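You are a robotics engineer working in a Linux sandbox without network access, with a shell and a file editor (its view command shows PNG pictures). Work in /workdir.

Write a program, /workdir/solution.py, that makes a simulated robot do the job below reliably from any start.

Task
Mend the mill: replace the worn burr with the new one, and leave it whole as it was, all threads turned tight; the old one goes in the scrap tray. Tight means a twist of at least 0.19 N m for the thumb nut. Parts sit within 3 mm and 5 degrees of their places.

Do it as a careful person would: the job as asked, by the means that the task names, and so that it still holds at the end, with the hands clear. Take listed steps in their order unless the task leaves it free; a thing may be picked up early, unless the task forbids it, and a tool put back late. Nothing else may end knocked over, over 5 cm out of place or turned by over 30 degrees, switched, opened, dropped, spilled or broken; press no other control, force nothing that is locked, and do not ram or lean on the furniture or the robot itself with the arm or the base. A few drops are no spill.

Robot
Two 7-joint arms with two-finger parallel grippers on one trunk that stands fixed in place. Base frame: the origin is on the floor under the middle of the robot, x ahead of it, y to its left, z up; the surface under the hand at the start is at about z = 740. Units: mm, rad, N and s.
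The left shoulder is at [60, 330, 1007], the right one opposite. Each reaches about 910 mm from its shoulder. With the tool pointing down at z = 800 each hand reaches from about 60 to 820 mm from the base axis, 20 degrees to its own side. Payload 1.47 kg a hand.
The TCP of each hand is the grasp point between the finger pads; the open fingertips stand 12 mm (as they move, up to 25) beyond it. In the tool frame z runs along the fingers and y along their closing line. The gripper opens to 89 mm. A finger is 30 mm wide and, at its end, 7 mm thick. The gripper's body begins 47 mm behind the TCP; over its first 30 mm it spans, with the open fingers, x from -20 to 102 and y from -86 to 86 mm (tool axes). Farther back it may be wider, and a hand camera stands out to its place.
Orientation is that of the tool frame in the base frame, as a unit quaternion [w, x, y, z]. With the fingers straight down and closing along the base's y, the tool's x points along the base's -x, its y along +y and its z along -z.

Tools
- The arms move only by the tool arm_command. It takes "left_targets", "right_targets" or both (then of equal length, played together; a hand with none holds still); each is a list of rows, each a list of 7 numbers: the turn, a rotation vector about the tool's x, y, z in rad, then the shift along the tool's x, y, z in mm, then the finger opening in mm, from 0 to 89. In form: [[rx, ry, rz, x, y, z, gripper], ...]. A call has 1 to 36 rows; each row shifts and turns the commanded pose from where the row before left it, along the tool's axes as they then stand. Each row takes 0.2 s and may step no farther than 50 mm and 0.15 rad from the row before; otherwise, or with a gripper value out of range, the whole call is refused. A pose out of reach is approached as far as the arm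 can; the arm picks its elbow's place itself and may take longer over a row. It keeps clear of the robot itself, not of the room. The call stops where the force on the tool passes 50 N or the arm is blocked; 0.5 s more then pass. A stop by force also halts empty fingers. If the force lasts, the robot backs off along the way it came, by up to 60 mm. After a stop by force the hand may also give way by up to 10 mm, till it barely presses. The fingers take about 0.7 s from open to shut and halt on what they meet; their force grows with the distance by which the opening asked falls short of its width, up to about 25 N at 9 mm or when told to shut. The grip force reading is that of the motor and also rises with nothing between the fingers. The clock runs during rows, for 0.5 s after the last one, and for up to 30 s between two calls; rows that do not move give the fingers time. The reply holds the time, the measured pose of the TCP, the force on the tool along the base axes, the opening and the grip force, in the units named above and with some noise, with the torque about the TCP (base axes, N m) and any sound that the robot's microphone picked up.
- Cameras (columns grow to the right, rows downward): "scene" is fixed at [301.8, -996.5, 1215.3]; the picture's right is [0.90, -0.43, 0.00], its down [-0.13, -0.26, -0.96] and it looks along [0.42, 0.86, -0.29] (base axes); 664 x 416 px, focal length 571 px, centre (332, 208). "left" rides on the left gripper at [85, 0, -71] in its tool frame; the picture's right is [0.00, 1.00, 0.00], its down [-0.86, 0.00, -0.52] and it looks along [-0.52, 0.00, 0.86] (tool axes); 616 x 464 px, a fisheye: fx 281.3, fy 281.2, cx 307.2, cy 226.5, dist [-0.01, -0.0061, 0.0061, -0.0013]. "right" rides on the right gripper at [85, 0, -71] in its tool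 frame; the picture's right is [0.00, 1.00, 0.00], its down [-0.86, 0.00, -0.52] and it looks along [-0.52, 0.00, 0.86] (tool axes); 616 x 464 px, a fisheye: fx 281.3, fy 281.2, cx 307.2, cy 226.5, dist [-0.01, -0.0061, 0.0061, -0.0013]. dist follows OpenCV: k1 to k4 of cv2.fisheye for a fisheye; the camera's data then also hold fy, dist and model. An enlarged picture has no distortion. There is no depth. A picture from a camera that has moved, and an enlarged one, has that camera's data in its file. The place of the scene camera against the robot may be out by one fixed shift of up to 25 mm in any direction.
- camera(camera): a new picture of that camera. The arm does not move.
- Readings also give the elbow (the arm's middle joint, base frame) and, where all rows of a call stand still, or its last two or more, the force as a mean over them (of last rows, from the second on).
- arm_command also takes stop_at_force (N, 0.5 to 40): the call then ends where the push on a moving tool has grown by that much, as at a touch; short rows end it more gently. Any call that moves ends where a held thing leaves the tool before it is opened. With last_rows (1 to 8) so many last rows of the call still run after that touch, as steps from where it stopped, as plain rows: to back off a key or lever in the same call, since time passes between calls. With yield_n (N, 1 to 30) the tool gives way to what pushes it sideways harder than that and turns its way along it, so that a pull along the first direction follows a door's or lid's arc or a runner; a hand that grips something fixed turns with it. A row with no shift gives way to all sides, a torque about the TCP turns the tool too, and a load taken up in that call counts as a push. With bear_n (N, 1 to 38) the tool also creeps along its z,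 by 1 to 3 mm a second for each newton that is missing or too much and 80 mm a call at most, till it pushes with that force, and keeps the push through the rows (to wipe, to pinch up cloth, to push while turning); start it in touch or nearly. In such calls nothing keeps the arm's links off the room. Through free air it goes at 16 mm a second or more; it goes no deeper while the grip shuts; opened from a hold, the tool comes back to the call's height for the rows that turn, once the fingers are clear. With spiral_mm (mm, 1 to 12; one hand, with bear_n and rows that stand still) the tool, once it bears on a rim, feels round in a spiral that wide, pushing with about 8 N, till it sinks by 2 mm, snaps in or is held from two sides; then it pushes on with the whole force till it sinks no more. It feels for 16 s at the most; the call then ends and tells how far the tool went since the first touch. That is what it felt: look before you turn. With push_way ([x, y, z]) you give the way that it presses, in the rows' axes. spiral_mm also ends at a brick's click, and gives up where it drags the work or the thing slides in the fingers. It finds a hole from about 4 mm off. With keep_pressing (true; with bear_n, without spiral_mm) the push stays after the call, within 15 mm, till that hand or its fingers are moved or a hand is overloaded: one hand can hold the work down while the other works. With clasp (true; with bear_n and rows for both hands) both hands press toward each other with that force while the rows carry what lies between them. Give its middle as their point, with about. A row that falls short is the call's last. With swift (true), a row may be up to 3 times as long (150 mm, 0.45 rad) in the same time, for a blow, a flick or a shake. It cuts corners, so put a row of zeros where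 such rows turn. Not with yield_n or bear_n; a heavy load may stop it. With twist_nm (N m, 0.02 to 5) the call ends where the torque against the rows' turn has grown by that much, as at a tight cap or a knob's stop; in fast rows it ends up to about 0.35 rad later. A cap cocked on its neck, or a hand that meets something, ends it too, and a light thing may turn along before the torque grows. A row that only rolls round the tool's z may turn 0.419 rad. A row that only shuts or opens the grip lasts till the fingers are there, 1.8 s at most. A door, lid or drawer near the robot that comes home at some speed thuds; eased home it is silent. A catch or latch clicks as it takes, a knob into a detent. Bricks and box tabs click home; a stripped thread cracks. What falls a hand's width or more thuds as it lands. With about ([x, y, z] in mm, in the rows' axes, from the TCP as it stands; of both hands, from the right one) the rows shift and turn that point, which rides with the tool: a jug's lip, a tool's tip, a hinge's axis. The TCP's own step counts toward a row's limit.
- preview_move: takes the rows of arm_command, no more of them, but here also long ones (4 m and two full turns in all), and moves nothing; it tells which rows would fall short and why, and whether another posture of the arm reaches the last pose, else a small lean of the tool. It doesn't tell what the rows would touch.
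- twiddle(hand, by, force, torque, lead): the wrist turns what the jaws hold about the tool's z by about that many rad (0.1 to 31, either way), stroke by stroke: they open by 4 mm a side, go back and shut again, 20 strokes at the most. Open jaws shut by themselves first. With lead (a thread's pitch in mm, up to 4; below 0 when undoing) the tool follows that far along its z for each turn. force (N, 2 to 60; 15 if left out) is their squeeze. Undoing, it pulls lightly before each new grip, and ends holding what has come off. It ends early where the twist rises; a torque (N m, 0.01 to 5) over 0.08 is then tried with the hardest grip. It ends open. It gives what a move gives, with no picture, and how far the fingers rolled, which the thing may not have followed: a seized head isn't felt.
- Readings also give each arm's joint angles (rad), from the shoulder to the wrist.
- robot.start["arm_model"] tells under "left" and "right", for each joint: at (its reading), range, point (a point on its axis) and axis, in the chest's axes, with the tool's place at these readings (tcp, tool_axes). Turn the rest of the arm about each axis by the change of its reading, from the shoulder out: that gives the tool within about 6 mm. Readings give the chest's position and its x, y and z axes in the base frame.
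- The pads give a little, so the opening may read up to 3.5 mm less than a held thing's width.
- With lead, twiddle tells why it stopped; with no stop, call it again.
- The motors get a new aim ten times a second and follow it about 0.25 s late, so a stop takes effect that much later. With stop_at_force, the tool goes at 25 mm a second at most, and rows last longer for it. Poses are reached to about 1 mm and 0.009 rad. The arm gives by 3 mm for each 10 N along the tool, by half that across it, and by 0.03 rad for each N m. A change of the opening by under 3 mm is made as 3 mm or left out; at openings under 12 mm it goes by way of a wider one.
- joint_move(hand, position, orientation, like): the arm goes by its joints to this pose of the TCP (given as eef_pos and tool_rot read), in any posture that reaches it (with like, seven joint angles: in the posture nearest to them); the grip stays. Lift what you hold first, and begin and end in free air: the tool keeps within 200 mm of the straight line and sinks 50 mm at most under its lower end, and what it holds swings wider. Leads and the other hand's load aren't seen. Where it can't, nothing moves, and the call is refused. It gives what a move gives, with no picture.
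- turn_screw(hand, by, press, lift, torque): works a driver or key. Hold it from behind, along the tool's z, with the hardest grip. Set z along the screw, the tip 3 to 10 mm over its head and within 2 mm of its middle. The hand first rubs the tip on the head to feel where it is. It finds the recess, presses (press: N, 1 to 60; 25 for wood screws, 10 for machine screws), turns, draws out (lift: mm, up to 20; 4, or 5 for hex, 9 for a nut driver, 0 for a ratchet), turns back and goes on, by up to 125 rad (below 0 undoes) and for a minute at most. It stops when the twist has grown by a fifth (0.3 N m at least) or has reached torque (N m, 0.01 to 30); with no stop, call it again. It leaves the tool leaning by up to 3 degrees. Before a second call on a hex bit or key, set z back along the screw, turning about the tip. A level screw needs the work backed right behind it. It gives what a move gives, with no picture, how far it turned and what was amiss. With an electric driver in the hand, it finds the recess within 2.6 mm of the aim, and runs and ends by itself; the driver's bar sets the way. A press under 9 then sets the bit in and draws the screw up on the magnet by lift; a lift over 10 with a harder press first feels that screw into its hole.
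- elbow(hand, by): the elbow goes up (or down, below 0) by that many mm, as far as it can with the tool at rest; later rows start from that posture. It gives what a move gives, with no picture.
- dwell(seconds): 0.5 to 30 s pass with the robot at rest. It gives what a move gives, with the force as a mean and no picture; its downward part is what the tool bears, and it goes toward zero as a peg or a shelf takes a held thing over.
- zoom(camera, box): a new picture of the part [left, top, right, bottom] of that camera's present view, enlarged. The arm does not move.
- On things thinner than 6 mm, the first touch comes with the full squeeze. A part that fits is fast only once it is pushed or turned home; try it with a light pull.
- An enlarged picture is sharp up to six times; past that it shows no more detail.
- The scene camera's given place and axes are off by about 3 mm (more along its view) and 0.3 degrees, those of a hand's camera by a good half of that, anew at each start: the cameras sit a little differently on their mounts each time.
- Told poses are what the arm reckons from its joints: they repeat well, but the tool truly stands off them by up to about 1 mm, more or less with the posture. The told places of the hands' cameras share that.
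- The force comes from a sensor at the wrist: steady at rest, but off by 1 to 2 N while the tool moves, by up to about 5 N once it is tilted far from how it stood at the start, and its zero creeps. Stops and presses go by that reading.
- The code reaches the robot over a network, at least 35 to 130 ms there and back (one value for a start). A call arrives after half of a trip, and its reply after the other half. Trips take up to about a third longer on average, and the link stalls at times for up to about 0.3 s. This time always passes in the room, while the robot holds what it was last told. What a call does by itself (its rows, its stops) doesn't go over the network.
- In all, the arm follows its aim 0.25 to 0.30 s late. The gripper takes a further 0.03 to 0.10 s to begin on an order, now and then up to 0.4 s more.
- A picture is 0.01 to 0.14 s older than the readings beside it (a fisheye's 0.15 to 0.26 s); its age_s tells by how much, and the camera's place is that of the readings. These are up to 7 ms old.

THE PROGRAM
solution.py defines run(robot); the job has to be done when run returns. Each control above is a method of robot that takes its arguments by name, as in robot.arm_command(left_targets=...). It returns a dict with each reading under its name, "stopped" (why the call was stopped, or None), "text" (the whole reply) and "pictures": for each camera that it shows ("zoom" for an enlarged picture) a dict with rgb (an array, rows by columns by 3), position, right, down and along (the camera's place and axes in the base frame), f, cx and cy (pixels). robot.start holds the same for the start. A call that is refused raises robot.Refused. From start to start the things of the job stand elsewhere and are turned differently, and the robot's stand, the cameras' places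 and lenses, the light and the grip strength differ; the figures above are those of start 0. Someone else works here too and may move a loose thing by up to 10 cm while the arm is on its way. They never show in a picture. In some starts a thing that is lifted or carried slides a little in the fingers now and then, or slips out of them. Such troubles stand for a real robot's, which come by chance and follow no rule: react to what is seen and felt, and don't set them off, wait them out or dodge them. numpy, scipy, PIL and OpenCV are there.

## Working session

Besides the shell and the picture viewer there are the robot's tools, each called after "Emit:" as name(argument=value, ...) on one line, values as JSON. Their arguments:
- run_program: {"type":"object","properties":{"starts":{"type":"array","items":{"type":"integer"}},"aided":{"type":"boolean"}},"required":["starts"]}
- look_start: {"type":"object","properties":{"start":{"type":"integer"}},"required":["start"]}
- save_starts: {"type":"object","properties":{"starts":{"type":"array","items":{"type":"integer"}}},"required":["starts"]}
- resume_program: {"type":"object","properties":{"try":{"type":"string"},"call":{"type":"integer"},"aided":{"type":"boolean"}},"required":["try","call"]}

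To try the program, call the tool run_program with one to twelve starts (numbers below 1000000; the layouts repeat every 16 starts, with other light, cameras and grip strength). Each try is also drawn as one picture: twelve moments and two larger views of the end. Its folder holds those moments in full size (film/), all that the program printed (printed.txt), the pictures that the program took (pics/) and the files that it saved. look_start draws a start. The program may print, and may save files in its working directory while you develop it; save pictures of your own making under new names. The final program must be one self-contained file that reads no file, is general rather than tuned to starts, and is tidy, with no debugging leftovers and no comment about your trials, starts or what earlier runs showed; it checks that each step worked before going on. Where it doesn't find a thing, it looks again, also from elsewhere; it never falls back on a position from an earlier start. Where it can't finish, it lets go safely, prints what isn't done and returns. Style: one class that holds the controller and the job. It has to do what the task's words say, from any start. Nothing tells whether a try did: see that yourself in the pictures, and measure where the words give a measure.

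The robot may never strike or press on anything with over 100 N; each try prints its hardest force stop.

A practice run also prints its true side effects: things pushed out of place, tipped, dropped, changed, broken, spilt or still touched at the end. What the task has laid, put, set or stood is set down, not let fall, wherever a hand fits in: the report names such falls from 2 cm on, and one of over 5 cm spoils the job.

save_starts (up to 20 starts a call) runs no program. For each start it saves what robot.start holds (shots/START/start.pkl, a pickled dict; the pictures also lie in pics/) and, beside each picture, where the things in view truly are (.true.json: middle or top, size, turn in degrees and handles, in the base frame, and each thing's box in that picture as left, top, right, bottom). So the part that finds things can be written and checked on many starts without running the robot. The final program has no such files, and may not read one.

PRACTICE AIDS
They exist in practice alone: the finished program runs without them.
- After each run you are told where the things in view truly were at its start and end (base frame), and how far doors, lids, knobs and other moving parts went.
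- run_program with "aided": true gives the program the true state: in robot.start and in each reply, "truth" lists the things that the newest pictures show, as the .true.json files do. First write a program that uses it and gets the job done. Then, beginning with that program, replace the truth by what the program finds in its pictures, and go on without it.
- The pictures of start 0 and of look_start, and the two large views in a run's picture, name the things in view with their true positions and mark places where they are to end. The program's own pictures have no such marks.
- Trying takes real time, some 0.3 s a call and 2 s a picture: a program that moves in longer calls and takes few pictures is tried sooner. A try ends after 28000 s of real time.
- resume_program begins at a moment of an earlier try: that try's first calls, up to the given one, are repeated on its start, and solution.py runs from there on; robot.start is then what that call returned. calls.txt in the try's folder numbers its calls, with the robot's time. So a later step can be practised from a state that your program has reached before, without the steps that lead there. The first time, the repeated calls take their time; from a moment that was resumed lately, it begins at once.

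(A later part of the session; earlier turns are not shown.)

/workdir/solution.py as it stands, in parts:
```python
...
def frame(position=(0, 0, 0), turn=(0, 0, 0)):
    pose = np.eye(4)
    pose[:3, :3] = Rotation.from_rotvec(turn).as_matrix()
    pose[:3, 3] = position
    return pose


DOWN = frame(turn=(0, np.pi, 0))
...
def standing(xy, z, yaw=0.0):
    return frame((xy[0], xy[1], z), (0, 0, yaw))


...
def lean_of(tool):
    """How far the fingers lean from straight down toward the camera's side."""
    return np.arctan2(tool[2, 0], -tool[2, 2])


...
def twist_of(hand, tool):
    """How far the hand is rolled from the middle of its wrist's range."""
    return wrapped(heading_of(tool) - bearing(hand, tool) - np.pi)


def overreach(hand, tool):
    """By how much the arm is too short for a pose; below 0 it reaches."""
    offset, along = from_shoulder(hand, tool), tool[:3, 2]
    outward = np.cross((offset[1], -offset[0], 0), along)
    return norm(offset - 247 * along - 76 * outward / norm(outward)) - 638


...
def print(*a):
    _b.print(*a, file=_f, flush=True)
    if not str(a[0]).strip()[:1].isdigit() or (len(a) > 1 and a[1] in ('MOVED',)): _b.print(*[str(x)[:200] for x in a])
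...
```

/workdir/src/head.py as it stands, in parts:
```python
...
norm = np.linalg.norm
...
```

```bash
cd /workdir && sed -n '/PLAN thumb nut/,$p' runs/024_start30/log.txt | cut -c1-235 | grep -v "measure_mill" | awk 'NR>3' | head -120
```

```text
 127.1 TOOK thumb nut r p [629.3  40.5 950.6] ln -0 tw 2.00 F [-0.1 -0.3 -0.6] T 0.0 o 24.0 q [ 0.4  0.9  0.4  0.9 -0.3  1.5 -1.9]
 132.5 SLID thumb nut [-2.2 -0.4 18.6] [-37.8  15.3  56.8] tilt 179 [490.0, 86.0, 749.0] r p [474.8 124.  805.7] ln -0 tw 0.74 F [ 0.  -0.5  0.3] T -0.01 o 0.0 q [ 0.6  0.7  0.3  1.6 -0.3  0.9 -0.6]
 132.5 STOP stopped in row 7 (right hand): the held thing left the tool; the commanded pose is now the measured one r p [474.8 124.  805.7] ln -0 tw 0.74 F [ 0.  -0.5  0.3] T -0.01 o 0.0 q [ 0.6  0.7  0.3  1.6 -0.3  0.9 -0.6]
Trying again: the thumb nut is not in the fingers.
 140.7    12 find_around thumb nut span 130 score 0.83 at [489.1  90.5 740. ] tilt 0 d [-31. -19.   0.] [ 0.  0. 12.] cerr [-0.9  2.5  0.5] tilt 180
 140.7    13 find thumb nut span 3 score 0.83 at [489.5  90.1 740. ] tilt 0 d [ 0.3 -0.1  0. ] [0.  0.  0.4] cerr [-0.5  2.1  0.5] tilt 180 alt 0:0.84 50:0.65 90:0.49 180:0.84
 140.7 PLAN thumb nut right heading -90 lean -0 twist 0.80 rel -0
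 153.9    14 find thumb nut span 3 score 0.81 at [489.3  88.4 757. ] tilt 180 d [-0. -0. -0.] [0.  0.  2.1] cerr [-0.7  0.4  0.5] tilt 180 alt 0:0.71 50:0.60 90:0.46 180:0.81
 153.9 PLAN thumb nut right heading -90 lean -20 twist 0.79 rel 160
 170.4 TOOK thumb nut r p [488.8  96.9 785.5] ln -20 tw 0.79 F [-0.3 -0.4  0.1] T 0.02 o 23.5 q [ 0.7  0.9  0.2  1.2 -0.4  1.3 -0.5]
 172.8 SLID thumb nut [ 6.   1.2 36.7] [ 7.3  0.8 41.2] tilt 180 [490.0, 90.0, 748.0] r p [489.1  97.2 789.2] ln -20 tw 0.79 F [-0.3 -0.3  0.4] T 0.0 o 0.0 q [ 0.7  0.9  0.2  1.2 -0.4  1.3 -0.5]
 172.8 STOP stopped in row 1 (right hand): the held thing left the tool; the commanded pose is now the measured one r p [489.1  97.2 789.2] ln -20 tw 0.79 F [-0.3 -0.3  0.4] T 0.0 o 0.0 q [ 0.7  0.9  0.2  1.2 -0.4  1.3 -0.5]
Trying again: the thumb nut is not in the fingers.
 181.2    15 find_around thumb nut span 130 score 0.88 at [489.4  92.4 740. ] tilt 0 d [-0.2  4.2  0. ] [0.  0.  2.3] cerr [-0.6  2.4  0.5] tilt 180
 181.2    16 find thumb nut span 3 score 0.86 at [489.6  92.1 740. ] tilt 0 d [-0.  0.  0.] [0. 0. 0.] cerr [-0.4  2.1  0.5] tilt 180 alt 0:0.86 50:0.66 90:0.44 180:0.85
 181.2 PLAN thumb nut right heading -90 lean -0 twist 0.79 rel -0
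 194.2    17 find thumb nut span 3 score 0.82 at [488.5  90.9 757. ] tilt 180 d [ 0.   0.1 -0. ] [0.  0.  6.4] cerr [-1.5  0.9  0.5] tilt 180 alt 0:0.72 50:0.60 90:0.47 180:0.83
 194.2 PLAN thumb nut right heading -90 lean -20 twist 0.78 rel 160
 211.1 TOOK thumb nut r p [488.8  98.9 785.4] ln -20 tw 0.79 F [-0.2 -0.5 -0.2] T 0.01 o 24.0 q [ 0.8  0.9  0.2  1.2 -0.4  1.3 -0.5]
 219.4 SLID thumb nut [-0.7  0.2 24.1] [ 1.3  0.3 24.4] tilt 98 [482.0, 118.0, 790.0] r p [465.8 133.2 800.3] ln 62 tw -1.59 F [ 0.1 -0.4 -0.3] T 0.03 o 24.0 q [ 1.7  1.2 -0.8  1.3 -0.3  1.3  2. ]
 221.5    18 inspect_hold thumb nut span 9 score 0.75 at [475.5 123.3 776.8] tilt 95 d [-1.5 -1.9  1.9] [-2.8  0.   0.1] cerr [-0.3 -1.5 -3.9] tilt 98
 225.3 LOWER thumb nut [475. 125. 740.] left -2.1 stop r p [465.3 134.9 764.9] ln 62 tw -1.58 F [-0.1 -0.5  1.1] T 0.04 o 24.0 q [ 1.6  1.3 -0.8  1.2 -0.3  1.2  2. ]  cerr [-6.   5.  -6.5] tilt 98
Trying again: the thumb nut does not stand upright yet.
 229.1    19 find thumb nut span 3 score 0.63 at [472.4 126.6 751.8] tilt 86 d [ 0.6 -0.1  0. ] [-0.7 -3.1  0. ] cerr [-1.2  0.   0.5] tilt 90 alt 0:0.41 50:0.54 90:0.65 180:0.37
 249.4    20 find_around thumb nut span 130 score 0.47 at [482.1 123.4 740. ] tilt 0 d [9.4 3.9 0. ] [  0.    0.  -14.8] cerr [ 2.1  2.4 -3.5] tilt 90
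 249.4    21 find thumb nut span 3 score 0.67 at [473.3 127.5 752.4] tilt 88 d [ 0.  -0.1 -0. ] [-0.3 -0.1  0. ] cerr [-0.4  0.8  0.6] tilt 90 alt 0:0.36 50:0.48 90:0.67 180:0.32
 249.4 PLAN thumb nut right heading 138 lean -20 twist -1.54 rel 68
Trying again: the right hand fell short of its aim.
 273.5    22 find_around thumb nut span 130 score 0.48 at [481.9 123.  740. ] tilt 0 d [9.4 2.4 0. ] [  0.    0.  -15.4] cerr [ 1.9  2.  -3.5] tilt 90
 273.5    23 find thumb nut span 3 score 0.66 at [473.3 127.3 752.4] tilt 89 d [ 0.  -0.   0.1] [-0.1 -0.2  0. ] cerr [-0.4  0.7  0.6] tilt 90 alt 0:0.37 50:0.48 90:0.66 180:0.32
 273.5 PLAN thumb nut right heading -42 lean 30 twist 1.61 rel -59
Trying again: the right hand fell short of its aim.
 293.0    24 find_around thumb nut span 130 score 0.48 at [482.1 123.3 740. ] tilt 0 d [9.2 2.9 0. ] [0.  0.  4.4] cerr [ 2.1  2.3 -3.5] tilt 90
 293.0    25 find thumb nut span 3 score 0.68 at [473.2 127.5 752.6] tilt 89 d [-0.  -0.   0.1] [ 0.   0.2 -0. ] cerr [-0.5  0.8  0.7] tilt 90 alt 0:0.37 50:0.47 90:0.68 180:0.30
 293.0 PLAN thumb nut right heading 138 lean 15 twist -1.56 rel 104
 307.7    26 find thumb nut span 3 score 0.76 at [472.8 126.5 752.9] tilt 91 d [ 0. -0.  0.] [-0.1 -0.  -0. ] cerr [-0.8 -0.1  0.7] tilt 90 alt 0:0.33 50:0.44 90:0.78 180:0.37
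 307.7 PLAN thumb nut right heading 138 lean 15 twist -1.55 rel 106
 321.8 TOOK thumb nut r p [477.2 121.9 785.3] ln 15 tw -1.55 F [-0.3 -0.4 -0.3] T 0.02 o 24.0 q [ 1.3  0.8 -0.6  1.6  0.2  0.9  1.5]
 326.1 SLID thumb nut [-1.4 -0.4 18.6] [-2.  -0.2 18.8] tilt 43 [481.0, 120.0, 782.0] r p [469.3 130.5 792.5] ln 62 tw -1.58 F [ 0.1 -0.8 -0.3] T 0.07 o 24.0 q [ 1.7  1.2 -0.9  1.3 -0.2  1.2  2. ]
 328.0    27 inspect_hold thumb nut span 9 score 0.80 at [476.3 122.3 764.7] tilt 41 d [ 5.6 -1.1 -2.3] [ 1.1 -2.7 -1.1] cerr [ 0.3 -1.5 -4.9] tilt 43
 331.7 LOWER thumb nut [475. 125. 740.] left -2.0 stop r p [467.3 132.9 765.1] ln 62 tw -1.56 F [-0.1 -0.6  0.8] T 0.05 o 24.0 q [ 1.7  1.3 -0.8  1.2 -0.2  1.2  2. ]  cerr [-4.   2.  -5.5] tilt 43
Trying again: the thumb nut does not stand upright yet.
 335.5    28 find thumb nut span 3 score 0.77 at [472.9 125.4 746. ] tilt 48 d [-0.   0.1 -0. ] [ 0.5 -0.  -0.5] cerr [-1.3  0.2  0.7] tilt 47 alt 0:0.38 50:0.77 90:0.44 180:0.43
 354.3    29 find_around thumb nut span 130 score 0.50 at [480.2 123.1 740. ] tilt 0 d [6.9 3.1 0. ] [ 0.   0.  16.6] cerr [ 1.2  2.1 -2.5] tilt 47
 354.3    30 find thumb nut span 3 score 0.74 at [473.4 126.1 746.2] tilt 49 d [-0.2  0.3 -0.1] [ 1.   0.8 -0.9] cerr [-0.7  0.9  0.7] tilt 47 alt 0:0.40 50:0.75 90:0.37 180:0.34
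 354.3 PLAN thumb nut right heading 140 lean 15 twist -1.53 rel 64
 370.0    31 find thumb nut span 3 score 0.80 at [472.9 125.7 746.6] tilt 52 d [-0.2 -0.2 -0. ] [-0.6  1.1  0.5] cerr [-1.   0.3  0.8] tilt 47 alt 0:0.56 50:0.82 90:0.36 180:0.30
 370.0 PLAN thumb nut right heading 139 lean 15 twist -1.55 rel 67
 385.3 TOOK thumb nut r p [475.9 123.3 785.6] ln 15 tw -1.55 F [ 0.  -0.3 -0.2] T 0.01 o 24.0 q [ 1.4  0.8 -0.6  1.6  0.2  0.9  1.5]
 390.2 SLID thumb nut [-0.8  0.4 20.1] [-1.4  0.1 19.4] tilt 0 [477.0, -27.0, 782.0] r p [467.3 -13.7 792.4] ln 62 tw -1.60 F [-0.1 -0.3 -0.2] T 0.04 o 24.0 q [ 1.8  1.1 -1.   1.8 -0.1  1.1  2. ]
 392.1    32 inspect_hold thumb nut span 9 score 0.88 at [478.4 -31.2 761.8] tilt 14 d [ 8.2 -1.  -2.7] [  0.4 -20.1  -1.9] err [ 2.4 -4.2 -3.2] yaw 104.0 tilt 1
 393.6 SLID thumb nut [-1.4  0.1 19.4] [-1.   0.3 19.8] tilt 15 [474.0, -22.0, 778.0] r p [465.6 -11.  792.2] ln 47 tw -1.57 F [ 0.1  0.  -0.4] T -0.01 o 24.0 q [ 1.8  0.9 -1.   1.9 -0.1  0.9  1.9]
 395.9 LOWER thumb nut [475. -25. 740.] left 0.6 stop r p [466.2 -11.8 768. ] ln 47 tw -1.57 F [-0.5 -0.5  1.2] T 0.04 o 24.0 q [ 1.8  1.  -0.9  1.9 -0.1  0.8  1.9]  err [ 0. -2. -1.] yaw 105.0 tilt 15
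 399.8    33 find thumb nut span 3 score 0.93 at [472.2 -20.5 740. ] tilt 0 d [0. 0. 0.] [0.  0.  0.3] err [-0.8  0.5  0. ] yaw 106.0 tilt 0 alt 0:0.93 50:0.64 90:0.33 180:0.46
 399.8 PLAN crank right heading -90 lean -0 twist 0.99 rel -0
 416.3    34 find crank span 1 score 0.79 at [628.7  40.1 882. ] tilt 4 d [ 0.  -0.5 -1. ] [0.  4.2 0.3] err [-1.3  1.1  6. ] yaw -90.0 tilt 4
 416.3 PLAN crank right heading -90 lean -0 twist 1.00 rel -0
 424.3 TOOK crank r p [629.6  40.2 949.7] ln -0 tw 0.99 F [-0.3 -0.4 -0.7] T 0.0 o 24.0 q [ 0.7  0.9 -0.4  0.8  0.3  1.5 -1.1]
 431.8    35 inspect_hold crank span 9 score 0.82 at [ 499.4 -125.7  765.3] tilt 4 d [ 0.3 -1.3 -0.2] [-0.   4.1  0.1] err [-0.6  0.3  6.3] yaw -90.0 tilt 4
 435.5 LOWER crank [ 500. -125.  740.] left -0.0 stop r p [ 501.1 -122.5  766.6] ln -4 tw 1.13 F [ 0.1 -0.1  0.3] T 0.01 o 24.0 q [ 0.9  0.4 -0.4  2.1  0.2  0.6 -1.2]  err [-1. -1.  0.] yaw -90.0 tilt 0
 439.3    36 find crank span 8 score 0.86 at [ 500.3 -122.5  740. ] tilt 0 d [-2.5  0.3  0. ] [0.  0.  0.4] err [-0.7  1.5  0. ] yaw -90.0 tilt 0
 439.3 PLAN hopper right heading -170 lean -0 twist -0.34 rel -0
 446.9    37 find hopper span 8 score 0.87 at [629.2  40.1 809. ] tilt 0 d [0.1 0.  0. ] [0. 0. 0.] err [-0.8  0.1  0. ] yaw -90.0 tilt 0
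 446.9 PLAN hopper right heading -170 lean -0 twist -0.34 rel -0
 457.8 TOOK hopper r p [637.6  -4.8 982.4] ln 0 tw -0.34 F [ 0.  -0.6 -3.1] T -0.01 o 7.3 q [ 0.6  0.6 -0.4  1.3  0.9  1.3 -0.2]
 464.6    38 inspect_hold hopper span 8 score 0.89 at [425.4  98.5 764.3] tilt 1 d [ 2.1 -0.3 -0.6] [ 0.5 -0.5  0. ] err [-0.6  0.5  0.3] yaw -89.0 tilt 1
 468.3 LOWER hopper [425. 100. 740.] left 0.1 stop r p [433.3  57.4 800.6] ln -0 tw -0.63 F [ 0.  -0.8 -2.1] T -0.02 o 7.3 q [ 0.9  0.4 -0.3  2.1  1.3  0.7 -0.6]  err [-1.  0.  0.] yaw -89.0 tilt 0
 472.1    39 find hopper span 8 score 0.90 at [425.4 100.2 740. ] tilt 0 d [-0.2  0.4  0. ] [0. 0. 0.] err [-0.6  0.2  0. ] yaw -89.0 tilt 0
 472.1 PLAN worn burr right heading -90 lean 10 twist 1.00 rel 10
 481.1    40 find worn burr span 0 score 0.56 at [629.3  40.6 806. ] tilt 0 d [-0.5  0.1  1. ] [0. 0. 0.] err [-0.7  0.6  1. ] yaw -90.0 tilt 0
 481.1 PLAN worn burr right heading -90 lean 10 twist 1.00 rel 10
 492.0 TOOK worn burr r p [629.2  37.4 983.7] ln 10 tw 1.00 F [-0.1 -0.4 -1.9] T -0.01 o 20.9 q [ 0.7  0.7 -0.3  1.   0.4  1.4 -1.2]
 496.1 SLID worn burr [-2.6  0.6 35.8] [-43.  -80.9 202.7] tilt 99 [294.0, -85.0, 774.0] r p [374.6 -77.9 981.2] ln 10 tw 0.89 F [ 0.  -0.5  0.1] T -0.01 o 0.0 q [ 1.  -0.3 -0.3  2.3  0.   1.  -0.9]
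 496.1 TEXT heard: thud
 496.1 STOP stopped in row 7 (right hand): the held thing left the tool; the commanded pose is now the measured one r p [374.6 -77.9 981.2] ln 10 tw 0.89 F [ 0.  -0.5  0.1] T -0.01 o 0.0 q [ 1.  -0.3 -0.3  2.3  0.   1.  -0.9]
Trying again: the worn burr is not in the fingers.
 497.2 MOVED worn burr [294.0, -85.0, 774.0] -> [332. -87. 757.] -81.0 107
 500.7    41 find_around worn burr span 130 score 0.52 at [ 494.7 -201.3  740. ] tilt 0 d [126.5 120.6   0. ] [0. 0. 0.] cerr [ 162.7 -114.3    6. ] tilt 107
 500.7    42 find worn burr span 3 score 0.38 at [ 495.  -201.7  740. ] tilt 0 d [-0.  0.  0.] [0. 0. 0.] cerr [ 163.  -114.7    6. ] tilt 107 alt 0:0.38 110:0.24
 500.7    43 find worn burr span 3 score 0.64 at [309.9 -90.3 762.3] tilt 105 d [0.1 0.1 0. ] [ 0.2 -0.2  0. ] cerr [-0.2  0.4 -0.7] tilt 107 alt 0:0.28 110:0.65
 500.7 PLAN worn burr right heading -170 lean -20 twist -0.52 rel 85
 517.7    44 find worn burr span 3 score 0.85 at [310.5 -90.2 763.3] tilt 106 d [ 0.5 -0.2  0. ] [-0.3 -0.6 -0.1] cerr [ 0.3  0.2 -0.2] tilt 107 alt 0:0.28 100:0.84 110:0.85
 517.7 PLAN worn burr right heading -171 lean -20 twist -0.54 rel 86
 529.5 TOOK worn burr r p [360.6 -82.8 786.2] ln -20 tw -0.53 F [-0.2 -0.4 -2.3] T -0.03 o 22.0 q [ 0.8  0.3 -0.2  2.2  0.3  1.   0.3]
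 532.6 SLID worn burr [-21.8   0.8  22. ] [-50.4   8.4  79.4] tilt 18 [288.0, -102.0, 769.0] r p [360.5 -82.  826.1] ln -20 tw -0.53 F [-0.2 -0.3  0. ] T -0.02 o 0.0 q [ 0.8  0.2 -0.2  2.2  0.2  1.1  0.3]
 532.6 STOP stopped in row 2 (right hand): the held thing left the tool; the commanded pose is now the measured one r p [360.5 -82.  826.1] ln -20 tw -0.53 F [-0.2 -0.3  0. ] T -0.02 o 0.0 q [ 0.8  0.2 -0.2  2.2  0.2  1.1  0.3]
Trying again: the worn burr is not in the fingers.
 542.5    45 find_around worn burr span 130 score 0.89 at [ 292.7 -103.6  740. ] tilt 0 d [-19.9 -10.7   0. ] [ 0.  0. -0.] err [-0.3  1.4  0. ] yaw -73.0 tilt 0
 542.5    46 find worn burr span 3 score 0.87 at [ 292.9 -104.   740. ] tilt 0 d [0. 0. 0.] [ 0.  0. -0.] err [-0.1  1.   0. ] yaw -73.0 tilt 0 alt 0:0.87 110:0.30
 542.5 PLAN worn burr right heading -90 lean 10 twist 0.81 rel 10
 552.9    47 find worn burr span 3 score 0.78 at [ 292.6 -104.8  740. ] tilt 0 d [ 0. -0.  0.] [ 0.  0. -0.] err [-0.4  0.2  0. ] yaw -73.0 tilt 0 alt 0:0.78 110:0.28
 552.9 PLAN worn burr right heading -90 lean 10 twist 0.81 rel 10
 565.5 TOOK worn burr r p [ 292.3 -108.7  814. ] ln 10 tw 0.81 F [-0.4 -0.5 -2. ] T -0.01 o 22.0 q [ 1.1 -0.3 -0.4  2.9  0.1  0.4 -0.9]
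 569.5 SLID worn burr [-1.6 -0.4 36.3] [ -5.1 -45.6  61.9] tilt 0 [355.0, -97.0, 763.0] r p [ 400.8 -102.8  824.7] ln 10 tw 0.98 F [ 0.1 -0.5  0.2] T -0.01 o 0.0 q [ 1.1  0.  -0.6  2.5  0.3  0.5 -1.3]
 569.5 STOP stopped in row 3 (right hand): the held thing left the tool; the commanded pose is now the measured one r p [ 400.8 -102.8  824.7] ln 10 tw 0.98 F [ 0.1 -0.5  0.2] T -0.01 o 0.0 q [ 1.1  0.  -0.6  2.5  0.3  0.5 -1.3]
Trying again: the worn burr is not in the fingers.
 577.7    48 find_around worn burr span 130 score 0.92 at [355.5 -96.3 740. ] tilt 0 d [-44.1   9.9   0. ] [ 0.  0. -0.] err [0.5 0.7 0. ] yaw -63.0 tilt 0
 577.7    49 find worn burr span 3 score 0.91 at [355.5 -96.7 740. ] tilt 0 d [-0. -0.  0.] [ 0.  0. -0.] err [0.5 0.3 0. ] yaw -63.0 tilt 0 alt 0:0.91 110:0.30
 577.7 PLAN worn burr right heading -90 lean 10 twist 0.91 rel 10
 588.2    50 find worn burr span 3 score 0.78 at [354.7 -97.5 740. ] tilt 0 d [-0. -0.  0.] [ 0.  0. -0.] err [-0.3 -0.5  0. ] yaw -63.0 tilt 0 alt 0:0.78 110:0.27
 588.2 PLAN worn burr right heading -90 lean 10 twist 0.91 rel 10
 600.4 TOOK worn burr r p [ 354.7 -100.9  814.6] ln 10 tw 0.91 F [-0.2 -0.4 -2.1] T -0.02 o 21.6 q [ 1.1 -0.1 -0.5  2.7  0.2  0.5 -1.2]
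 605.2    51 inspect_hold worn burr span 9 score 0.83 at [399.3 -98.9 766.3] tilt 1 d [-0.6  1.4  0.8] [ 1.  -0.2 -0. ] err [-0.7  1.1  0.3] yaw -63.0 tilt 1
 608.8 LOWER worn burr [ 400. -100.  740.] left 0.3 stop r p [ 400.5 -103.6  799.2] ln 9 tw 0.98 F [ 0.  -0.4 -2. ] T -0.01 o 21.6 q [ 1.1  0.1 -0.5  2.5  0.4  0.5 -1.3]  err [0. 0. 0.] yaw -63.0 tilt 0
 612.5    52 find worn burr span 3 score 0.80 at [ 400.3 -100.1  740. ] tilt 0 d [0. 0. 0.] [0. 0. 0.] err [-0.7 -0.1  0. ] yaw -63.0 tilt 0 alt 0:0.80 110:0.26
 625.6    53 find_around worn burr span 130 score 0.91 at [402.  -99.3 740. ] tilt 0 d [1.7 0.8 0. ] [0. 0. 0.] err [1.  0.7 0. ] yaw -63.0 tilt 0
 625.6    54 find worn burr span 8 score 0.84 at [401.5 -99.5 740. ] tilt 0 d [-0.6 -0.2  0. ] [0. 0. 0.] err [0.5 0.5 0. ] yaw -63.0 tilt 0
 625.6 PLAN worn burr left heading 90 lean -0 twist -0.67 rel -0
 631.1    55 find worn burr span 12 score 0.89 at [ 401.4 -100.2  740. ] tilt 0 d [-0.  -0.7  0. ] [0. 0. 0.] err [ 0.4 -0.2  0. ] yaw -63.0 tilt 0
 631.1 PLAN worn burr left heading 90 lean -0 twist -0.67 rel -0
 638.6 TOOK worn burr l p [401.6 -99.5 815. ] ln 0 tw -0.67 F [ 0.3  0.4 -1.6] T -0.01 o 21.6 q [ 0.5  0.5  0.4  1.9 -0.3  0.8 -0.5]
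 646.2    tray (array([483.8, 486.4, 744. ]), ' err [-1.2 -9.6  0. ] yaw -73.0 tilt None')
 648.2    56 inspect_hold worn burr span 9 score 0.83 at [492.6 482.7 801.2] tilt 1 d [ 1.5 -0.3 -2.4] [-0.5  0.  -0. ] err [ 1.6 -0.3 -2.8] yaw -62.0 tilt 0
 653.7 LOWER worn burr [490.7 483.8 744. ] left -2.4 stop l p [489.4 484.2 804. ] ln -0 tw -1.92 F [ 0.2  0.6 -1. ] T -0.01 o 21.6 q [-0.3  0.2 -0.1  2.3  0.   0.6 -1.9]  err [ 1.7 -1.2  0. ] yaw -62.0 tilt 0
 657.5    57 find worn burr span 8 score 0.92 at [491.1 483.5 744. ] tilt 0 d [ 0.4 -0.3  0. ] [0. 0. 0.] err [ 1.1 -1.5  0. ] yaw -62.0 tilt 0
 657.5    tray (array([488.9, 487.7, 744. ]), ' err [ 3.9 -8.3  0. ] yaw -73.0 tilt None')
 663.2    58 find_around new burr span 130 score 0.83 at [ 641.1 -120.7  740. ] tilt 0 d [ 0.6 -0.3  0. ] [0. 0. 0.] err [0.1 0.3 0. ] yaw 180.0 tilt 0
 663.2    59 find new burr span 8 score 0.85 at [ 641.5 -120.2  740. ] tilt 0 d [-0.6  0.4  0. ] [0. 0. 0.] err [0.5 0.8 0. ] yaw 180.0 tilt 0
 663.2 PLAN new burr right heading -90 lean 10 twist 1.23 rel 10
 667.5    60 find new burr span 12 score 0.82 at [ 641.  -120.5  740. ] tilt 0 d [ 0.3 -0.5  0. ] [0. 0. 0.] err [-0.   0.5  0. ] yaw 180.0 tilt 0
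```

```bash
cd /workdir && ls shots | head -3; python - <<'E'
import pickle, numpy as np, glob
np.set_printoptions(precision=2, suppress=True, linewidth=200)
s=pickle.load(open(sorted(glob.glob('shots/*/start.pkl'))[0],'rb'))
m=s['arm_model']['right']
print(m.keys() if isinstance(m,dict) else type(m))
for k,v in m.items():
    if k=='joints':
        for j in v: print(j)
    else: print(k,v)
import solution as S
for p,ln,h in (((736.6,-78.1,975),20,-90),((816.2,-174.5,975),20,-140),((736.6,-78.1,813),20,-90)):
    t=S.standing(p,p[2],np.radians(h))@S.DOWN@S.frame(turn=(0,np.radians(ln),0))
    print(S.overreach('right',t), np.degrees(S.lean_of(t)), S.twist_of('right',t))
E
```

```text
0
1
10
dict_keys(['at', 'range', 'point', 'axis', 'slides', 'tcp', 'tool_axes'])
at [0.98995, -0.5681, -0.36303, 2.13506, -0.19146, 1.54357, -2.45515]
range [[-3.05433, 3.05433], [-2.02458, 2.05949], [-3.05433, 3.05433], [-0.05236, 3.15905], [-3.05433, 3.05433], [-1.65806, 3.10669], [-3.05433, 3.05433]]
point [[60.0, -330.0, 0.0], [60.0, -330.0, 0.0], [-26.5, -461.8, 247.0], [11.8, -437.5, 273.4], [287.8, -231.0, 340.6], [287.8, -231.0, 340.6], [346.7, -182.7, 243.7]]
axis [[0.0, 0.0, 1.0], [-0.836, 0.5487, 0.0], [-0.2952, -0.4499, 0.8429], [-0.6174, 0.7631, 0.191], [0.774, 0.6326, -0.0257], [-0.6328, 0.7743, 0.0008], [0.0007, 0.0016, -1.0]]
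slides [False, False, False, False, False, False, False]
tcp [346.8, -182.5, 93.9]
tool_axes [[-1.0, 0.0012, -0.0007], [0.0012, 1.0, 0.0016], [0.0007, 0.0016, -1.0]]
12.678561311723797 19.999999999999993 1.2143925160099052
13.104343100711276 19.999999999999993 0.4953252957475085
-15.187833864615982 19.999999999999993 1.2143925160099052
```

```bash
cd /workdir; awk '$2>245 && $2<300' runs/024_start30/calls.txt | tr '\n' ';'
```

```text
118 246.3 s arm_command;119 248.3 s arm_command;120 249.4 s dwell;121 249.5 s camera;122 249.6 s zoom;123 250.2 s zoom;124 262.5 s arm_command;125 263.9 s arm_command;126 267.0 s arm_command;127 268.0 s arm_command;128 272.5 s arm_command;129 273.5 s dwell;130 273.6 s camera;131 273.7 s zoom;132 274.3 s zoom;133 284.5 s arm_command;134 285.6 s arm_command;135 288.4 s arm_command;136 289.3 s arm_command;137 291.9 s arm_command;138 293.0 s dwell;139 293.1 s camera;140 293.2 s zoom;141 293.7 s zoom;
```

```bash
cd /workdir && cat > solution.py <<'E'
def run(robot):
    print(robot.start['text'][:1500])
E
```

```text
(no output)
```

Emit:
resume_program(try="024_start30", call=124)

```text
start 30: the program ran to its end; ended at 263 s after 0 calls; force stops 0; side effects: none; picture: runs/025_start30/film.png
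truly, at the start (base frame, mm): new burr middle [641.0, -121.0, 763.0], turned 180.0 degrees; brass hopper middle [630.0, 40.0, 839.0], turned -90.0 degrees; mill crank middle [630.0, -3.0, 902.0], turned -90.0 degrees; thumb nut middle [630.0, 40.0, 905.0], turned -90.0 degrees; worn burr middle [630.0, 40.0, 828.0], turned -90.0 degrees; scrap top [485.0, 496.0, 744.0], turned -73.0 degrees; scrap tray middle [485.0, 496.0, 752.0], turned -73.0 degrees
truly, at the end (base frame, mm): new burr middle [641.0, -121.0, 763.0], turned 180.0 degrees; brass hopper middle [630.0, 40.0, 839.0], turned -90.0 degrees; mill crank middle [630.0, -4.0, 899.0], turned -90.0 degrees; thumb nut middle [480.0, 121.0, 752.0], turned 48.0 degrees; worn burr middle [630.0, 40.0, 828.0], turned -90.0 degrees; scrap top [485.0, 496.0, 744.0], turned -73.0 degrees; scrap tray middle [485.0, 496.0, 752.0], turned -73.0 degrees; leaflet middle [838.0, -171.0, 873.0], turned -90.0 degrees
clock: 262.5
left_eef_pos: [520.2, 399.2, 1059.7]
left_tool_rot: [-0.001, 0.708, -0.706, 0.003]
left_force: [0.1, 0.5, 0.5]
left_wrist_torque: [-0.07, 0.01, -0.01]
left_opening: 88.9
left_grasp_force: 0.1
left_joint angles: [-0.096, -0.052, -0.052, 1.834, 0.0, 1.354, -1.717]
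left_elbow: [97.0, 336.0, 1301.9]
right_eef_pos: [500.4, 103.8, 905.3]
right_tool_rot: [-0.062, 0.919, -0.354, -0.163]
right_force: [-0.1, -0.2, 0.0]
right_wrist_torque: [-0.01, -0.01, 0.0]
right_opening: 88.4
right_grasp_force: 0.0
right_joint angles: [0.965, 0.654, -0.443, 1.372, 0.625, 1.316, 1.121]
right_elbow: [201.1, -165.0, 1211.1]
right joints allow a turn about the tool's z of: [2.094, -4.363]
chest position: [-0.1, 0.1, 1007.1]
chest axes: [[1.0, 0.0, 0.0], [0.0, 1.0, 0.0], [0.0, 0.0, 1.0]]
```

Emit:
resume_program(try="024_start30", call=125)

```text
start 30: the program ran to its end; ended at 264 s after 0 calls; force stops 0; side effects: ml hopper is still touched; picture: runs/026_start30/film.png
truly, at the start (base frame, mm): new burr middle [641.0, -121.0, 763.0], turned 180.0 degrees; brass hopper middle [630.0, 40.0, 839.0], turned -90.0 degrees; mill crank middle [630.0, -3.0, 902.0], turned -90.0 degrees; thumb nut middle [630.0, 40.0, 905.0], turned -90.0 degrees; worn burr middle [630.0, 40.0, 828.0], turned -90.0 degrees; scrap top [485.0, 496.0, 744.0], turned -73.0 degrees; scrap tray middle [485.0, 496.0, 752.0], turned -73.0 degrees
truly, at the end (base frame, mm): new burr middle [641.0, -121.0, 763.0], turned 180.0 degrees; brass hopper middle [630.0, 40.0, 839.0], turned -90.0 degrees; mill crank middle [630.0, -4.0, 899.0], turned -90.0 degrees; thumb nut middle [480.0, 121.0, 752.0], turned 48.0 degrees; scrap top [485.0, 496.0, 744.0], turned -73.0 degrees; scrap tray middle [485.0, 496.0, 752.0], turned -73.0 degrees; leaflet middle [838.0, -171.0, 873.0], turned -90.0 degrees
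clock: 263.9
left_eef_pos: [519.7, 399.1, 1060.0]
left_tool_rot: [-0.001, 0.708, -0.706, 0.003]
left_force: [0.4, 0.4, 0.7]
left_wrist_torque: [-0.05, 0.05, 0.0]
left_opening: 88.9
left_grasp_force: 0.1
left_joint angles: [-0.096, -0.052, -0.052, 1.836, 0.0, 1.354, -1.717]
left_elbow: [96.0, 336.0, 1301.9]
right_eef_pos: [503.5, 105.3, 834.5]
right_tool_rot: [-0.064, 0.921, -0.361, -0.134]
right_force: [-3.7, -2.4, 17.1]
right_wrist_torque: [-1.17, -1.58, -0.51]
right_opening: 88.4
right_grasp_force: 0.0
right_joint angles: [0.991, 0.716, -0.422, 1.478, 0.642, 1.117, 1.082]
right_elbow: [203.1, -151.0, 1197.1]
right joints allow a turn about the tool's z of: [2.094, -4.887]
chest position: [-0.5, -0.0, 1007.1]
chest axes: [[1.0, 0.0, 0.0004], [0.0, 1.0, 0.0001], [-0.0004, -0.0001, 1.0]]
```

```bash
cd /workdir && grep -h "hopper" runs/024_start31/log.txt | cut -c1-200; echo; grep -h "TIGHT\|LOWER.*\[6[0-9.]* *-*[0-9.]* *[89]" runs/024_start*/log.txt | awk '{ if ($2=="TIGHT") {for(i=1;i<=NF;i++) if ($i=="T") printf "TIGHT %s; ", $(i+1)} else {for(i=1;i<=NF;i++) if ($i=="left") printf "%s %s; ", $3, $(i+1)} }'; echo; sed -n '/Trying again: the crank is not where/,$p' runs/024_start20/log.txt | cut -c1-220 | head -50
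```

```text
 212.9 PLAN hopper right heading -170 lean -0 twist -0.27 rel -0
 233.1    20 find hopper span 8 score 0.88 at [632.1 -10.2 809. ] tilt 0 d [0.8 0.6 0. ] [0. 0. 0.] err [ 2.1 -0.2  0. ] yaw -90.0 tilt 0
 233.1 PLAN hopper right heading -170 lean -0 twist -0.27 rel -0
 243.8 TOOK hopper r p [640.  -55.4 982.3] ln -0 tw -0.27 F [-0.2  0.5 -2.7] T -0.06 o 7.2 q [-0.1  0.6  0.4  1.4  0.5  1.2 -0.1]
 251.0    21 inspect_hold hopper span 8 score 0.88 at [350.4 -25.1 763.8] tilt 1 d [ 0.7  0.1 -1.6] [-1.1 -0.9  0. ] err [1.4 0.9 0.8] yaw -93.0 tilt 1
 254.7 LOWER hopper [350. -25. 740.] left -0.4 stop r p [356.7 -69.5 801. ] ln 1 tw -0.53 F [-0.1  0.2 -2.4] T -0.05 o 7.2 q [-0.   0.1  0.5  2.6  1.3  0.6 -0.8]  err [1. 1. 0.] yaw -93.0 tilt 0
 258.4    22 find hopper span 8 score 0.90 at [350.9 -25.3 740. ] tilt 0 d [0.3 0.9 0. ] [0. 0. 0.] err [1.9 0.7 0. ] yaw -93.0 tilt 0
 368.5    36 find_around hopper span 130 score 0.98 at [351.  -26.9 740. ] tilt 0 d [1.5 0.1 0. ] [0. 0. 0.] err [ 2.  -0.9  0. ] yaw -93.0 tilt 0
 368.5    37 find hopper span 8 score 0.91 at [351.1 -25.7 740. ] tilt 0 d [-1.2  0.1  0. ] [0. 0. 0.] err [2.1 0.3 0. ] yaw -93.0 tilt 0
 368.5 PLAN hopper right heading -170 lean -0 twist -0.54 rel -0
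 376.7    38 find hopper span 12 score 0.89 at [351.  -25.5 740. ] tilt 0 d [-0.3 -0.1  0. ] [0. 0. 0.] err [2.  0.5 0. ] yaw -93.0 tilt 0
 376.7 PLAN hopper right heading -170 lean -0 twist -0.54 rel -0
 383.8 TOOK hopper r p [358.5 -69.9 814.8] ln 0 tw -0.54 F [-0.2  0.3 -2.6] T -0.06 o 6.7 q [ 0.2  0.   0.3  2.6  1.2  0.7 -0.7]
 389.6    39 inspect_hold hopper span 8 score 0.87 at [631.7 -12.5 923. ] tilt 2 d [ 2.4  0.8 -0.6] [-0.9 -2.1  0. ] err [ 1.7 -0.5  1. ] yaw -95.0 tilt 2
 398.6 LOWER hopper [631.4  -9.4 809. ] left 0.1 stop r p [636.8 -53.6 868.6] ln 2 tw -0.26 F [ 0.   0.6 -1.6] T -0.1 o 6.7 q [ 0.1  0.7  0.2  1.6  0.7  1.  -0.3]  err [2.4 1.6 0. ] yaw -95.0 tilt 0
 402.3    40 find hopper span 8 score 0.87 at [630.9 -10.6 809. ] tilt 0 d [ 1.2 -0.5  0. ] [0. 0. 0.] err [1.9 0.4 0. ] yaw -95.0 tilt 0
 607.0 END calls 270 {'new burr': ([630.0, -11.0, 828.0], -90.0, 0), 'brass hopper': ([629.0, -11.0, 839.0], -95.0, 0), 'mill crank': ([629.0, -53.0, 902.0], -91.0, 0), 'thumb nut': ([630.0, -10.0, 90

TIGHT 0.31; worn -1.9; new -0.4; hopper 0.1; crank 12.3; crank 12.0; crank -1.5; thumb 3.2; thumb -1.8; TIGHT 0.19; new -0.3; hopper 0.7; crank -0.1; thumb -0.1; TIGHT 0.27; worn 0.9; TIGHT 0.3; TIGHT 0.33; worn -2.7; TIGHT 0.36; new -1.1; hopper 0.5; crank 11.2; crank 11.3; crank -0.3; thumb -1.7; TIGHT 0.29; new 0.2; hopper 0.1; crank -1.6; thumb -0.5; TIGHT 0.18; worn -3.8; new -0.1; hopper 5.6; hopper -0.6; crank 23.9; crank 10.9; crank -2.2; thumb 3.6; thumb 4.6; thumb -0.9; TIGHT 0.28; worn 0.2; TIGHT 0.28; 
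Trying again: the crank is not where it was.
 407.9    43 find crank span 12 score -0.26 at [465.6 -77.1 740. ] tilt 0 d [  4.2 -10.4   0. ] [  0.    0.  -31.9] err [-27.4  76.    0. ] yaw -86.0 tilt 0
 415.7    44 find_around crank span 130 score 0.86 at [ 493.8 -151.   740. ] tilt 0 d [78.1 17.7  0. ] [0.  0.  3.6] err [0.8 2.1 0. ] yaw -86.0 tilt 0
 415.7    45 find crank span 3 score 0.87 at [ 493.7 -151.4  740. ] tilt 0 d [ 0.  -0.2  0. ] [ 0.  0. -0.] err [0.7 1.7 0. ] yaw -86.0 tilt 0 alt 0:0.87 80:0.42
 415.7 PLAN crank right heading -86 lean -0 twist 1.25 rel -0
 434.8    46 find crank span 3 score 0.88 at [ 494.2 -150.6  740. ] tilt 0 d [-0.5  0.2  0. ] [ 0.   0.  -0.3] err [1.2 2.5 0. ] yaw -86.0 tilt 0 alt 0:0.88 80:0.48
 434.8 PLAN crank right heading -86 lean -0 twist 1.25 rel -0
 453.7 TOOK crank r p [ 494.1 -150.2  781.6] ln -0 tw 1.25 F [-0.2  0.1 -1. ] T 0.01 o 24.0 q [ 0.2  0.3  0.2  2.2 -0.1  0.6 -1.2]
 457.1 SLID crank [-45.8  -1.2   7.7] [-73.6 -77.9 197.4] tilt 90 [527.0, -110.0, 752.0] r p [603.9 -35.9 949.6] ln 0 tw 1.09 F [-0.5  0.1  0.1] T -0.01 o 0.0 q [ 0.4  0.5  0.2  1.4 -0.1  1.2 -1. ]
 457.1 TEXT heard: thud
 457.1 STOP stopped in row 5 (right hand): the held thing left the tool; the commanded pose is now the measured one r p [603.9 -35.9 949.6] ln 0 tw 1.09 F [-0.5  0.1  0.1] T -0.01 o 0.0 q [ 0.4  0.5  0.2  1.4 -0.1  1.2 -
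Trying again: the crank is not in the fingers.
 464.8    47 find_around crank span 130 score 0.43 at [573.9 -77.5 740. ] tilt 0 d [ 41.2 -30.7   0. ] [  0.    0.  -47.2] cerr [15.8  2.7  7. ] tilt 90
 464.8    48 find crank span 3 score 0.65 at [572.3 -88.4 755.9] tilt 90 d [ 1.   2.2 -0.3] [ 4.6 -0.4 -0. ] cerr [2.1 2.9 3.7] tilt 90 alt 0:0.45 80:0.62 90:0.65
 464.8 PLAN crank right heading -43 lean -20 twist 1.96 rel 70
 485.3    49 find crank span 3 score 0.77 at [569.  -90.5 753.1] tilt 87 d [ 0.1 -0.2  0.2] [-0.3  0.2  0. ] cerr [-1.6  2.2  2.5] tilt 90 alt 0:0.41 80:0.77 90:0.77
 485.3 PLAN crank right heading -45 lean -20 twist 1.92 rel 67
 504.0 TOOK crank r p [ 485.8 -129.2  785.5] ln -20 tw 1.92 F [ 0.1 -0.3 -0.9] T 0.01 o 24.0 q [ 0.4  0.3  0.2  2.3 -0.7  0.6 -1.2]
 510.5 SLID crank [-8.6 42.6 22.9] [-9.  42.9 22.6] tilt 8 [558.0, -185.0, 787.0] r p [ 521.2 -212.1  805.6] ln 62 tw 1.60 F [ 0.5 -0.2 -0.4] T 0.01 o 24.0 q [-0.5  0.7  0.4  1.9  0.8  1.3 -2.5]
 512.5    50 inspect_hold crank span 9 score 0.70 at [ 600.4 -172.6  762.5] tilt 8 d [-1.5 -2.1 -2.8] [ 2.8 -0.  -0.1] err [ 2.1 -0.5  1.5] yaw -164.0 tilt 8
 516.2 LOWER crank [ 600. -175.  740.] left -0.3 stop r p [ 520.2 -213.   778.9] ln 62 tw 1.60 F [ 0.1  0.  -0.5] T -0.03 o 24.0 q [-0.5  0.7  0.4  1.9  0.8  1.2 -2.5]  err [ 1.7 -0.9  1. ] yaw -164.0 tilt 7
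 520.1    51 find crank span 3 score 0.75 at [ 599.5 -174.5  740. ] tilt 0 d [-0.1  0.  -0. ] [ 0.  0. -0.] err [ 1.1  1.7 -0. ] yaw -164.0 tilt 0 alt 0:0.75 80:0.60
 538.7    52 find_around crank span 130 score 0.88 at [ 599.4 -174.7  740. ] tilt 0 d [0.1 0.3 0. ] [ 0.  0. -0.] err [1.1 1.4 0. ] yaw -164.0 tilt 0
 538.7    53 find crank span 3 score 0.92 at [ 600.2 -174.3  740. ] tilt 0 d [-0.2 -0.3  0. ] [0.  0.  0.3] err [1.9 1.9 0. ] yaw -164.0 tilt 0 alt 0:0.92 80:0.42
 538.7 PLAN crank right heading -164 lean -0 twist -0.00 rel -0
 559.5    54 find crank span 3 score 0.88 at [ 600.9 -174.2  740. ] tilt 0 d [-0.4 -0.2  0. ] [0.  0.  0.3] err [2.6 2.  0. ] yaw -164.0 tilt 0 alt 0:0.88 80:0.53
 559.5 PLAN crank right heading -164 lean -0 twist -0.00 rel -0
 578.0 TOOK crank r p [ 600.7 -174.7  782. ] ln 0 tw -0.00 F [-0.3 -0.2 -1.1] T 0.0 o 24.0 q [ 0.1  0.6  0.1  1.9 -0.1  0.7  0.1]
 579.4 SLID crank [-45.4  -0.1   7.8] [-29.1  -3.3 120.1] tilt 0 [572.0, -179.0, 759.0] r p [ 600.7 -174.7  879.2] ln 0 tw -0.00 F [-0.4  0.  -0.1] T -0.01 o 0.0 q [ 0.1  0.4  0.2  1.8 -0.1  1.   0.1]
 579.4 STOP stopped in row 4 (right hand): the held thing left the tool; the commanded pose is now the measured one r p [ 600.7 -174.7  879.2] ln 0 tw -0.00 F [-0.4  0.  -0.1] T -0.01 o 0.0 q [ 0.1  0.4  0.2  1.8 -0.1  1
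Trying again: the crank is not in the fingers.
 588.7    55 find_around crank span 130 score 0.87 at [ 613.6 -162.2  740. ] tilt 0 d [-15.7  -8.4   0. ] [0.  0.  4.2] err [1.2 2.  0. ] yaw -160.0 tilt 0
 588.7    56 find crank span 3 score 0.90 at [ 614.  -162.5  740. ] tilt 0 d [ 0.1 -0.   0. ] [ 0.  0. -0.] err [1.6 1.8 0. ] yaw -160.0 tilt 0 alt 0:0.90 80:0.43
 588.7 PLAN crank right heading -160 lean -0 twist 0.06 rel -0
 609.4    57 find crank span 3 score 0.82 at [ 614.1 -162.7  740. ] tilt 0 d [ 0.6 -0.2  0. ] [0.  0.  0.2] err [1.7 1.6 0. ] yaw -160.0 tilt 0 alt 0:0.86 80:0.55
 609.4 PLAN crank right heading -160 lean -0 twist 0.06 rel -0
 628.3 TOOK crank r p [ 613.9 -162.7  781.6] ln 0 tw 0.07 F [-0.1  0.1 -1. ] T -0.02 o 24.0 q [ 0.2  0.6  0.1  1.8 -0.1  0.8  0. ]
 633.9    58 inspect_hold crank span 9 score 0.82 at [631.1 -10.4 922.5] tilt 1 d [1.4 0.6 0.2] [-0.  -0.9  0.4] err [ 0.1  0.6 -0.5] yaw -90.0 tilt 1
 638.6 LOWER crank [630.9  -9.1 883. ] left -0.1 stop r p [630.5  -8.5 909.2] ln 1 tw 1.05 F [0.  0.3 0. ] T -0.01 o 24.0 q [ 0.3  0.7  0.4  1.2 -0.2  1.2 -0.9]  err [0.9 0.9 1. ] yaw -90.0 tilt 1
 642.7    59 find crank span 1 score 0.77 at [631.   -8.7 883.2] tilt 2 d [-0.4  0.1  0.2] [-0.   2.3  0.3] err [1.  2.3 7.2] yaw -90.0 tilt 4
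 646.0    60 find_around thumb nut span 130 score 0.88 at [500.6 100.9 740. ] tilt 0 d [0.6 0.  0. ] [ 0.   0.  -0.4] err [1.6 1.9 0. ] yaw -55.0 tilt 0
 646.0    61 find thumb nut span 8 score 0.91 at [500.8 100.7 740. ] tilt 0 d [-0.1 -0.2  0. ] [0.  0.  0.5] err [1.8 1.7 0. ] yaw -55.0 tilt 0
 646.0 PLAN thumb nut right heading -90 lean -0 twist 0.80 rel -0
 650.8    62 find thumb nut span 12 score 0.84 at [500.4 100.2 740. ] tilt 0 d [-0.6  0.3  0. ] [ 0.   0.  -0.3] err [1.4 1.2 0. ] yaw -55.0 tilt 0
 650.8 PLAN thumb nut right heading -90 lean -0 twist 0.80 rel -0
 658.2 TOOK thumb nut r p [500.4  99.6 781.1] ln -0 tw 0.80 F [-0.3  0.5 -0.4] T -0.02 o 25.2 q [ 0.5  0.7  0.4  1.6 -0.3  0.9 -0.6]
 662.8    63 inspect_hold thumb nut span 9 score 0.83 at [631.7  -8.2 923.6] tilt 1 d [ 0.2 -0.9  0.7] [ 0.1 -0.7 -0.8] err [ 0.7  0.8 -0.4] yaw -56.0 tilt 0
 666.4 LOWER thumb nut [630.9  -9.1 903. ] left -0.1 stop r p [630.5  -9.4 929.2] ln -1 tw 1.07 F [-0.6  0.3  0.7] T 0.01 o 25.2 q [ 0.3  0.7  0.3  1.1 -0.2  1.3 -1. ]  err [0.9 0.9 0. ] yaw -57.0 tilt 0
 741.2 ON r p [630.2 -10.  923.6] ln 0 tw -1.03 F [-1.1  0.1  0.8] T -0.18 o 24.0 q [ 0.5  0.7 -0.   1.2  0.   1.3  1. ]
 763.4 TIGHT r p [631.6  -8.9 923.7] ln 0 tw 0.41 F [-0.2 -0.1 -1.1] T 0.27 o 24.0 q [ 0.4  0.7  0.2  1.2 -0.1  1.3 -0.3] 28.3
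```

```bash
cd /workdir && python - <<'E'
import re,glob
import numpy as np
for f in sorted(glob.glob('runs/*/log.txt')):
    L=open(f).read().split('\n'); mill=None; took=None
    for i,l in enumerate(L):
        m=re.search(r'CAL.*mill ([\d.]+) ([-\d.]+)',l)
        if m: mill=np.array([float(m[1]),float(m[2])])
        m=re.search(r'^ *([\d.]+) TOOK ([a-z ]+?) [lr] p \[([^\]]*)\]',l)
        if m: took=(float(m[1]),m[2],np.array(m[3].split(),float))
        if 'held thing left' in l and took:
            m=re.search(r'^ *([\d.]+) .* p \[([^\]]*)\]',l); p=np.array(m[2].split(),float)
            print(f[5:-8], took[1], 'took',took[2].round(), 'lost',p.round(), 'dt %.1f'%(float(m[1])-took[0]), 'd_took %.0f'%np.linalg.norm((p-took[2])[:2]), 'd_mill %.0f'%np.linalg.norm(p[:2]-mill))
E
```

```text
016_start10 thumb nut took [499. 100. 781.] lost [499. 100. 900.] dt 1.4 d_took 0 d_mill 170
016_start11 new burr took [ 628. -239.  816.] lost [ 628. -239.  981.] dt 1.7 d_took 1 d_mill 139
016_start4 new burr took [ 668. -224.  814.] lost [ 668. -225.  978.] dt 1.7 d_took 0 d_mill 217
016_start7 worn burr took [450.  97. 815.] lost [589. 192. 861.] dt 2.2 d_took 169 d_mill 304
021_start17 thumb nut took [ 629. -109.  951.] lost [499.   0. 791.] dt 4.6 d_took 170 d_mill 170
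021_start18 thumb nut took [630. -11. 951.] lost [500. 100. 942.] dt 3.5 d_took 171 d_mill 171
021_start19 crank took [630. -59. 950.] lost [ 625. -243.  947.] dt 2.5 d_took 184 d_mill 185
021_start20 thumb nut took [631.  -9. 950.] lost [551.  57. 949.] dt 2.3 d_took 103 d_mill 103
021_start23 crank took [ 474. -173.  782.] lost [ 474. -173.  788.] dt 0.5 d_took 0 d_mill 169
023_start4 crank took [476. -74. 782.] lost [476. -73. 947.] dt 2.0 d_took 0 d_mill 167
023_start4 crank took [ 468. -106.  786.] lost [ 476. -120.  866.] dt 4.5 d_took 16 d_mill 190
024_start20 worn burr took [425. 174. 815.] lost [431. 183. 842.] dt 1.6 d_took 10 d_mill 277
024_start20 crank took [ 494. -150.  782.] lost [604. -36. 950.] dt 3.4 d_took 158 d_mill 38
024_start20 crank took [ 601. -175.  782.] lost [ 601. -175.  879.] dt 1.4 d_took 0 d_mill 168
024_start28 thumb nut took [501.  -0. 782.] lost [500.  -0. 916.] dt 1.6 d_took 1 d_mill 171
024_start29 crank took [ 680. -110.  950.] lost [ 525. -175.  948.] dt 4.4 d_took 168 d_mill 168
024_start29 new burr took [ 628. -313.  815.] lost [ 627. -313.  968.] dt 1.7 d_took 1 d_mill 209
024_start30 thumb nut took [629.  40. 951.] lost [475. 124. 806.] dt 5.4 d_took 176 d_mill 176
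024_start30 thumb nut took [489.  97. 786.] lost [489.  97. 789.] dt 2.4 d_took 0 d_mill 151
024_start30 worn burr took [629.  37. 984.] lost [375. -78. 981.] dt 4.1 d_took 279 d_mill 281
024_start30 worn burr took [361. -83. 786.] lost [360. -82. 826.] dt 3.1 d_took 1 d_mill 295
024_start30 worn burr took [ 292. -109.  814.] lost [ 401. -103.  825.] dt 4.0 d_took 109 d_mill 269
024_start31 crank took [632.  -9. 949.] lost [513. -60. 948.] dt 3.7 d_took 129 d_mill 128
```

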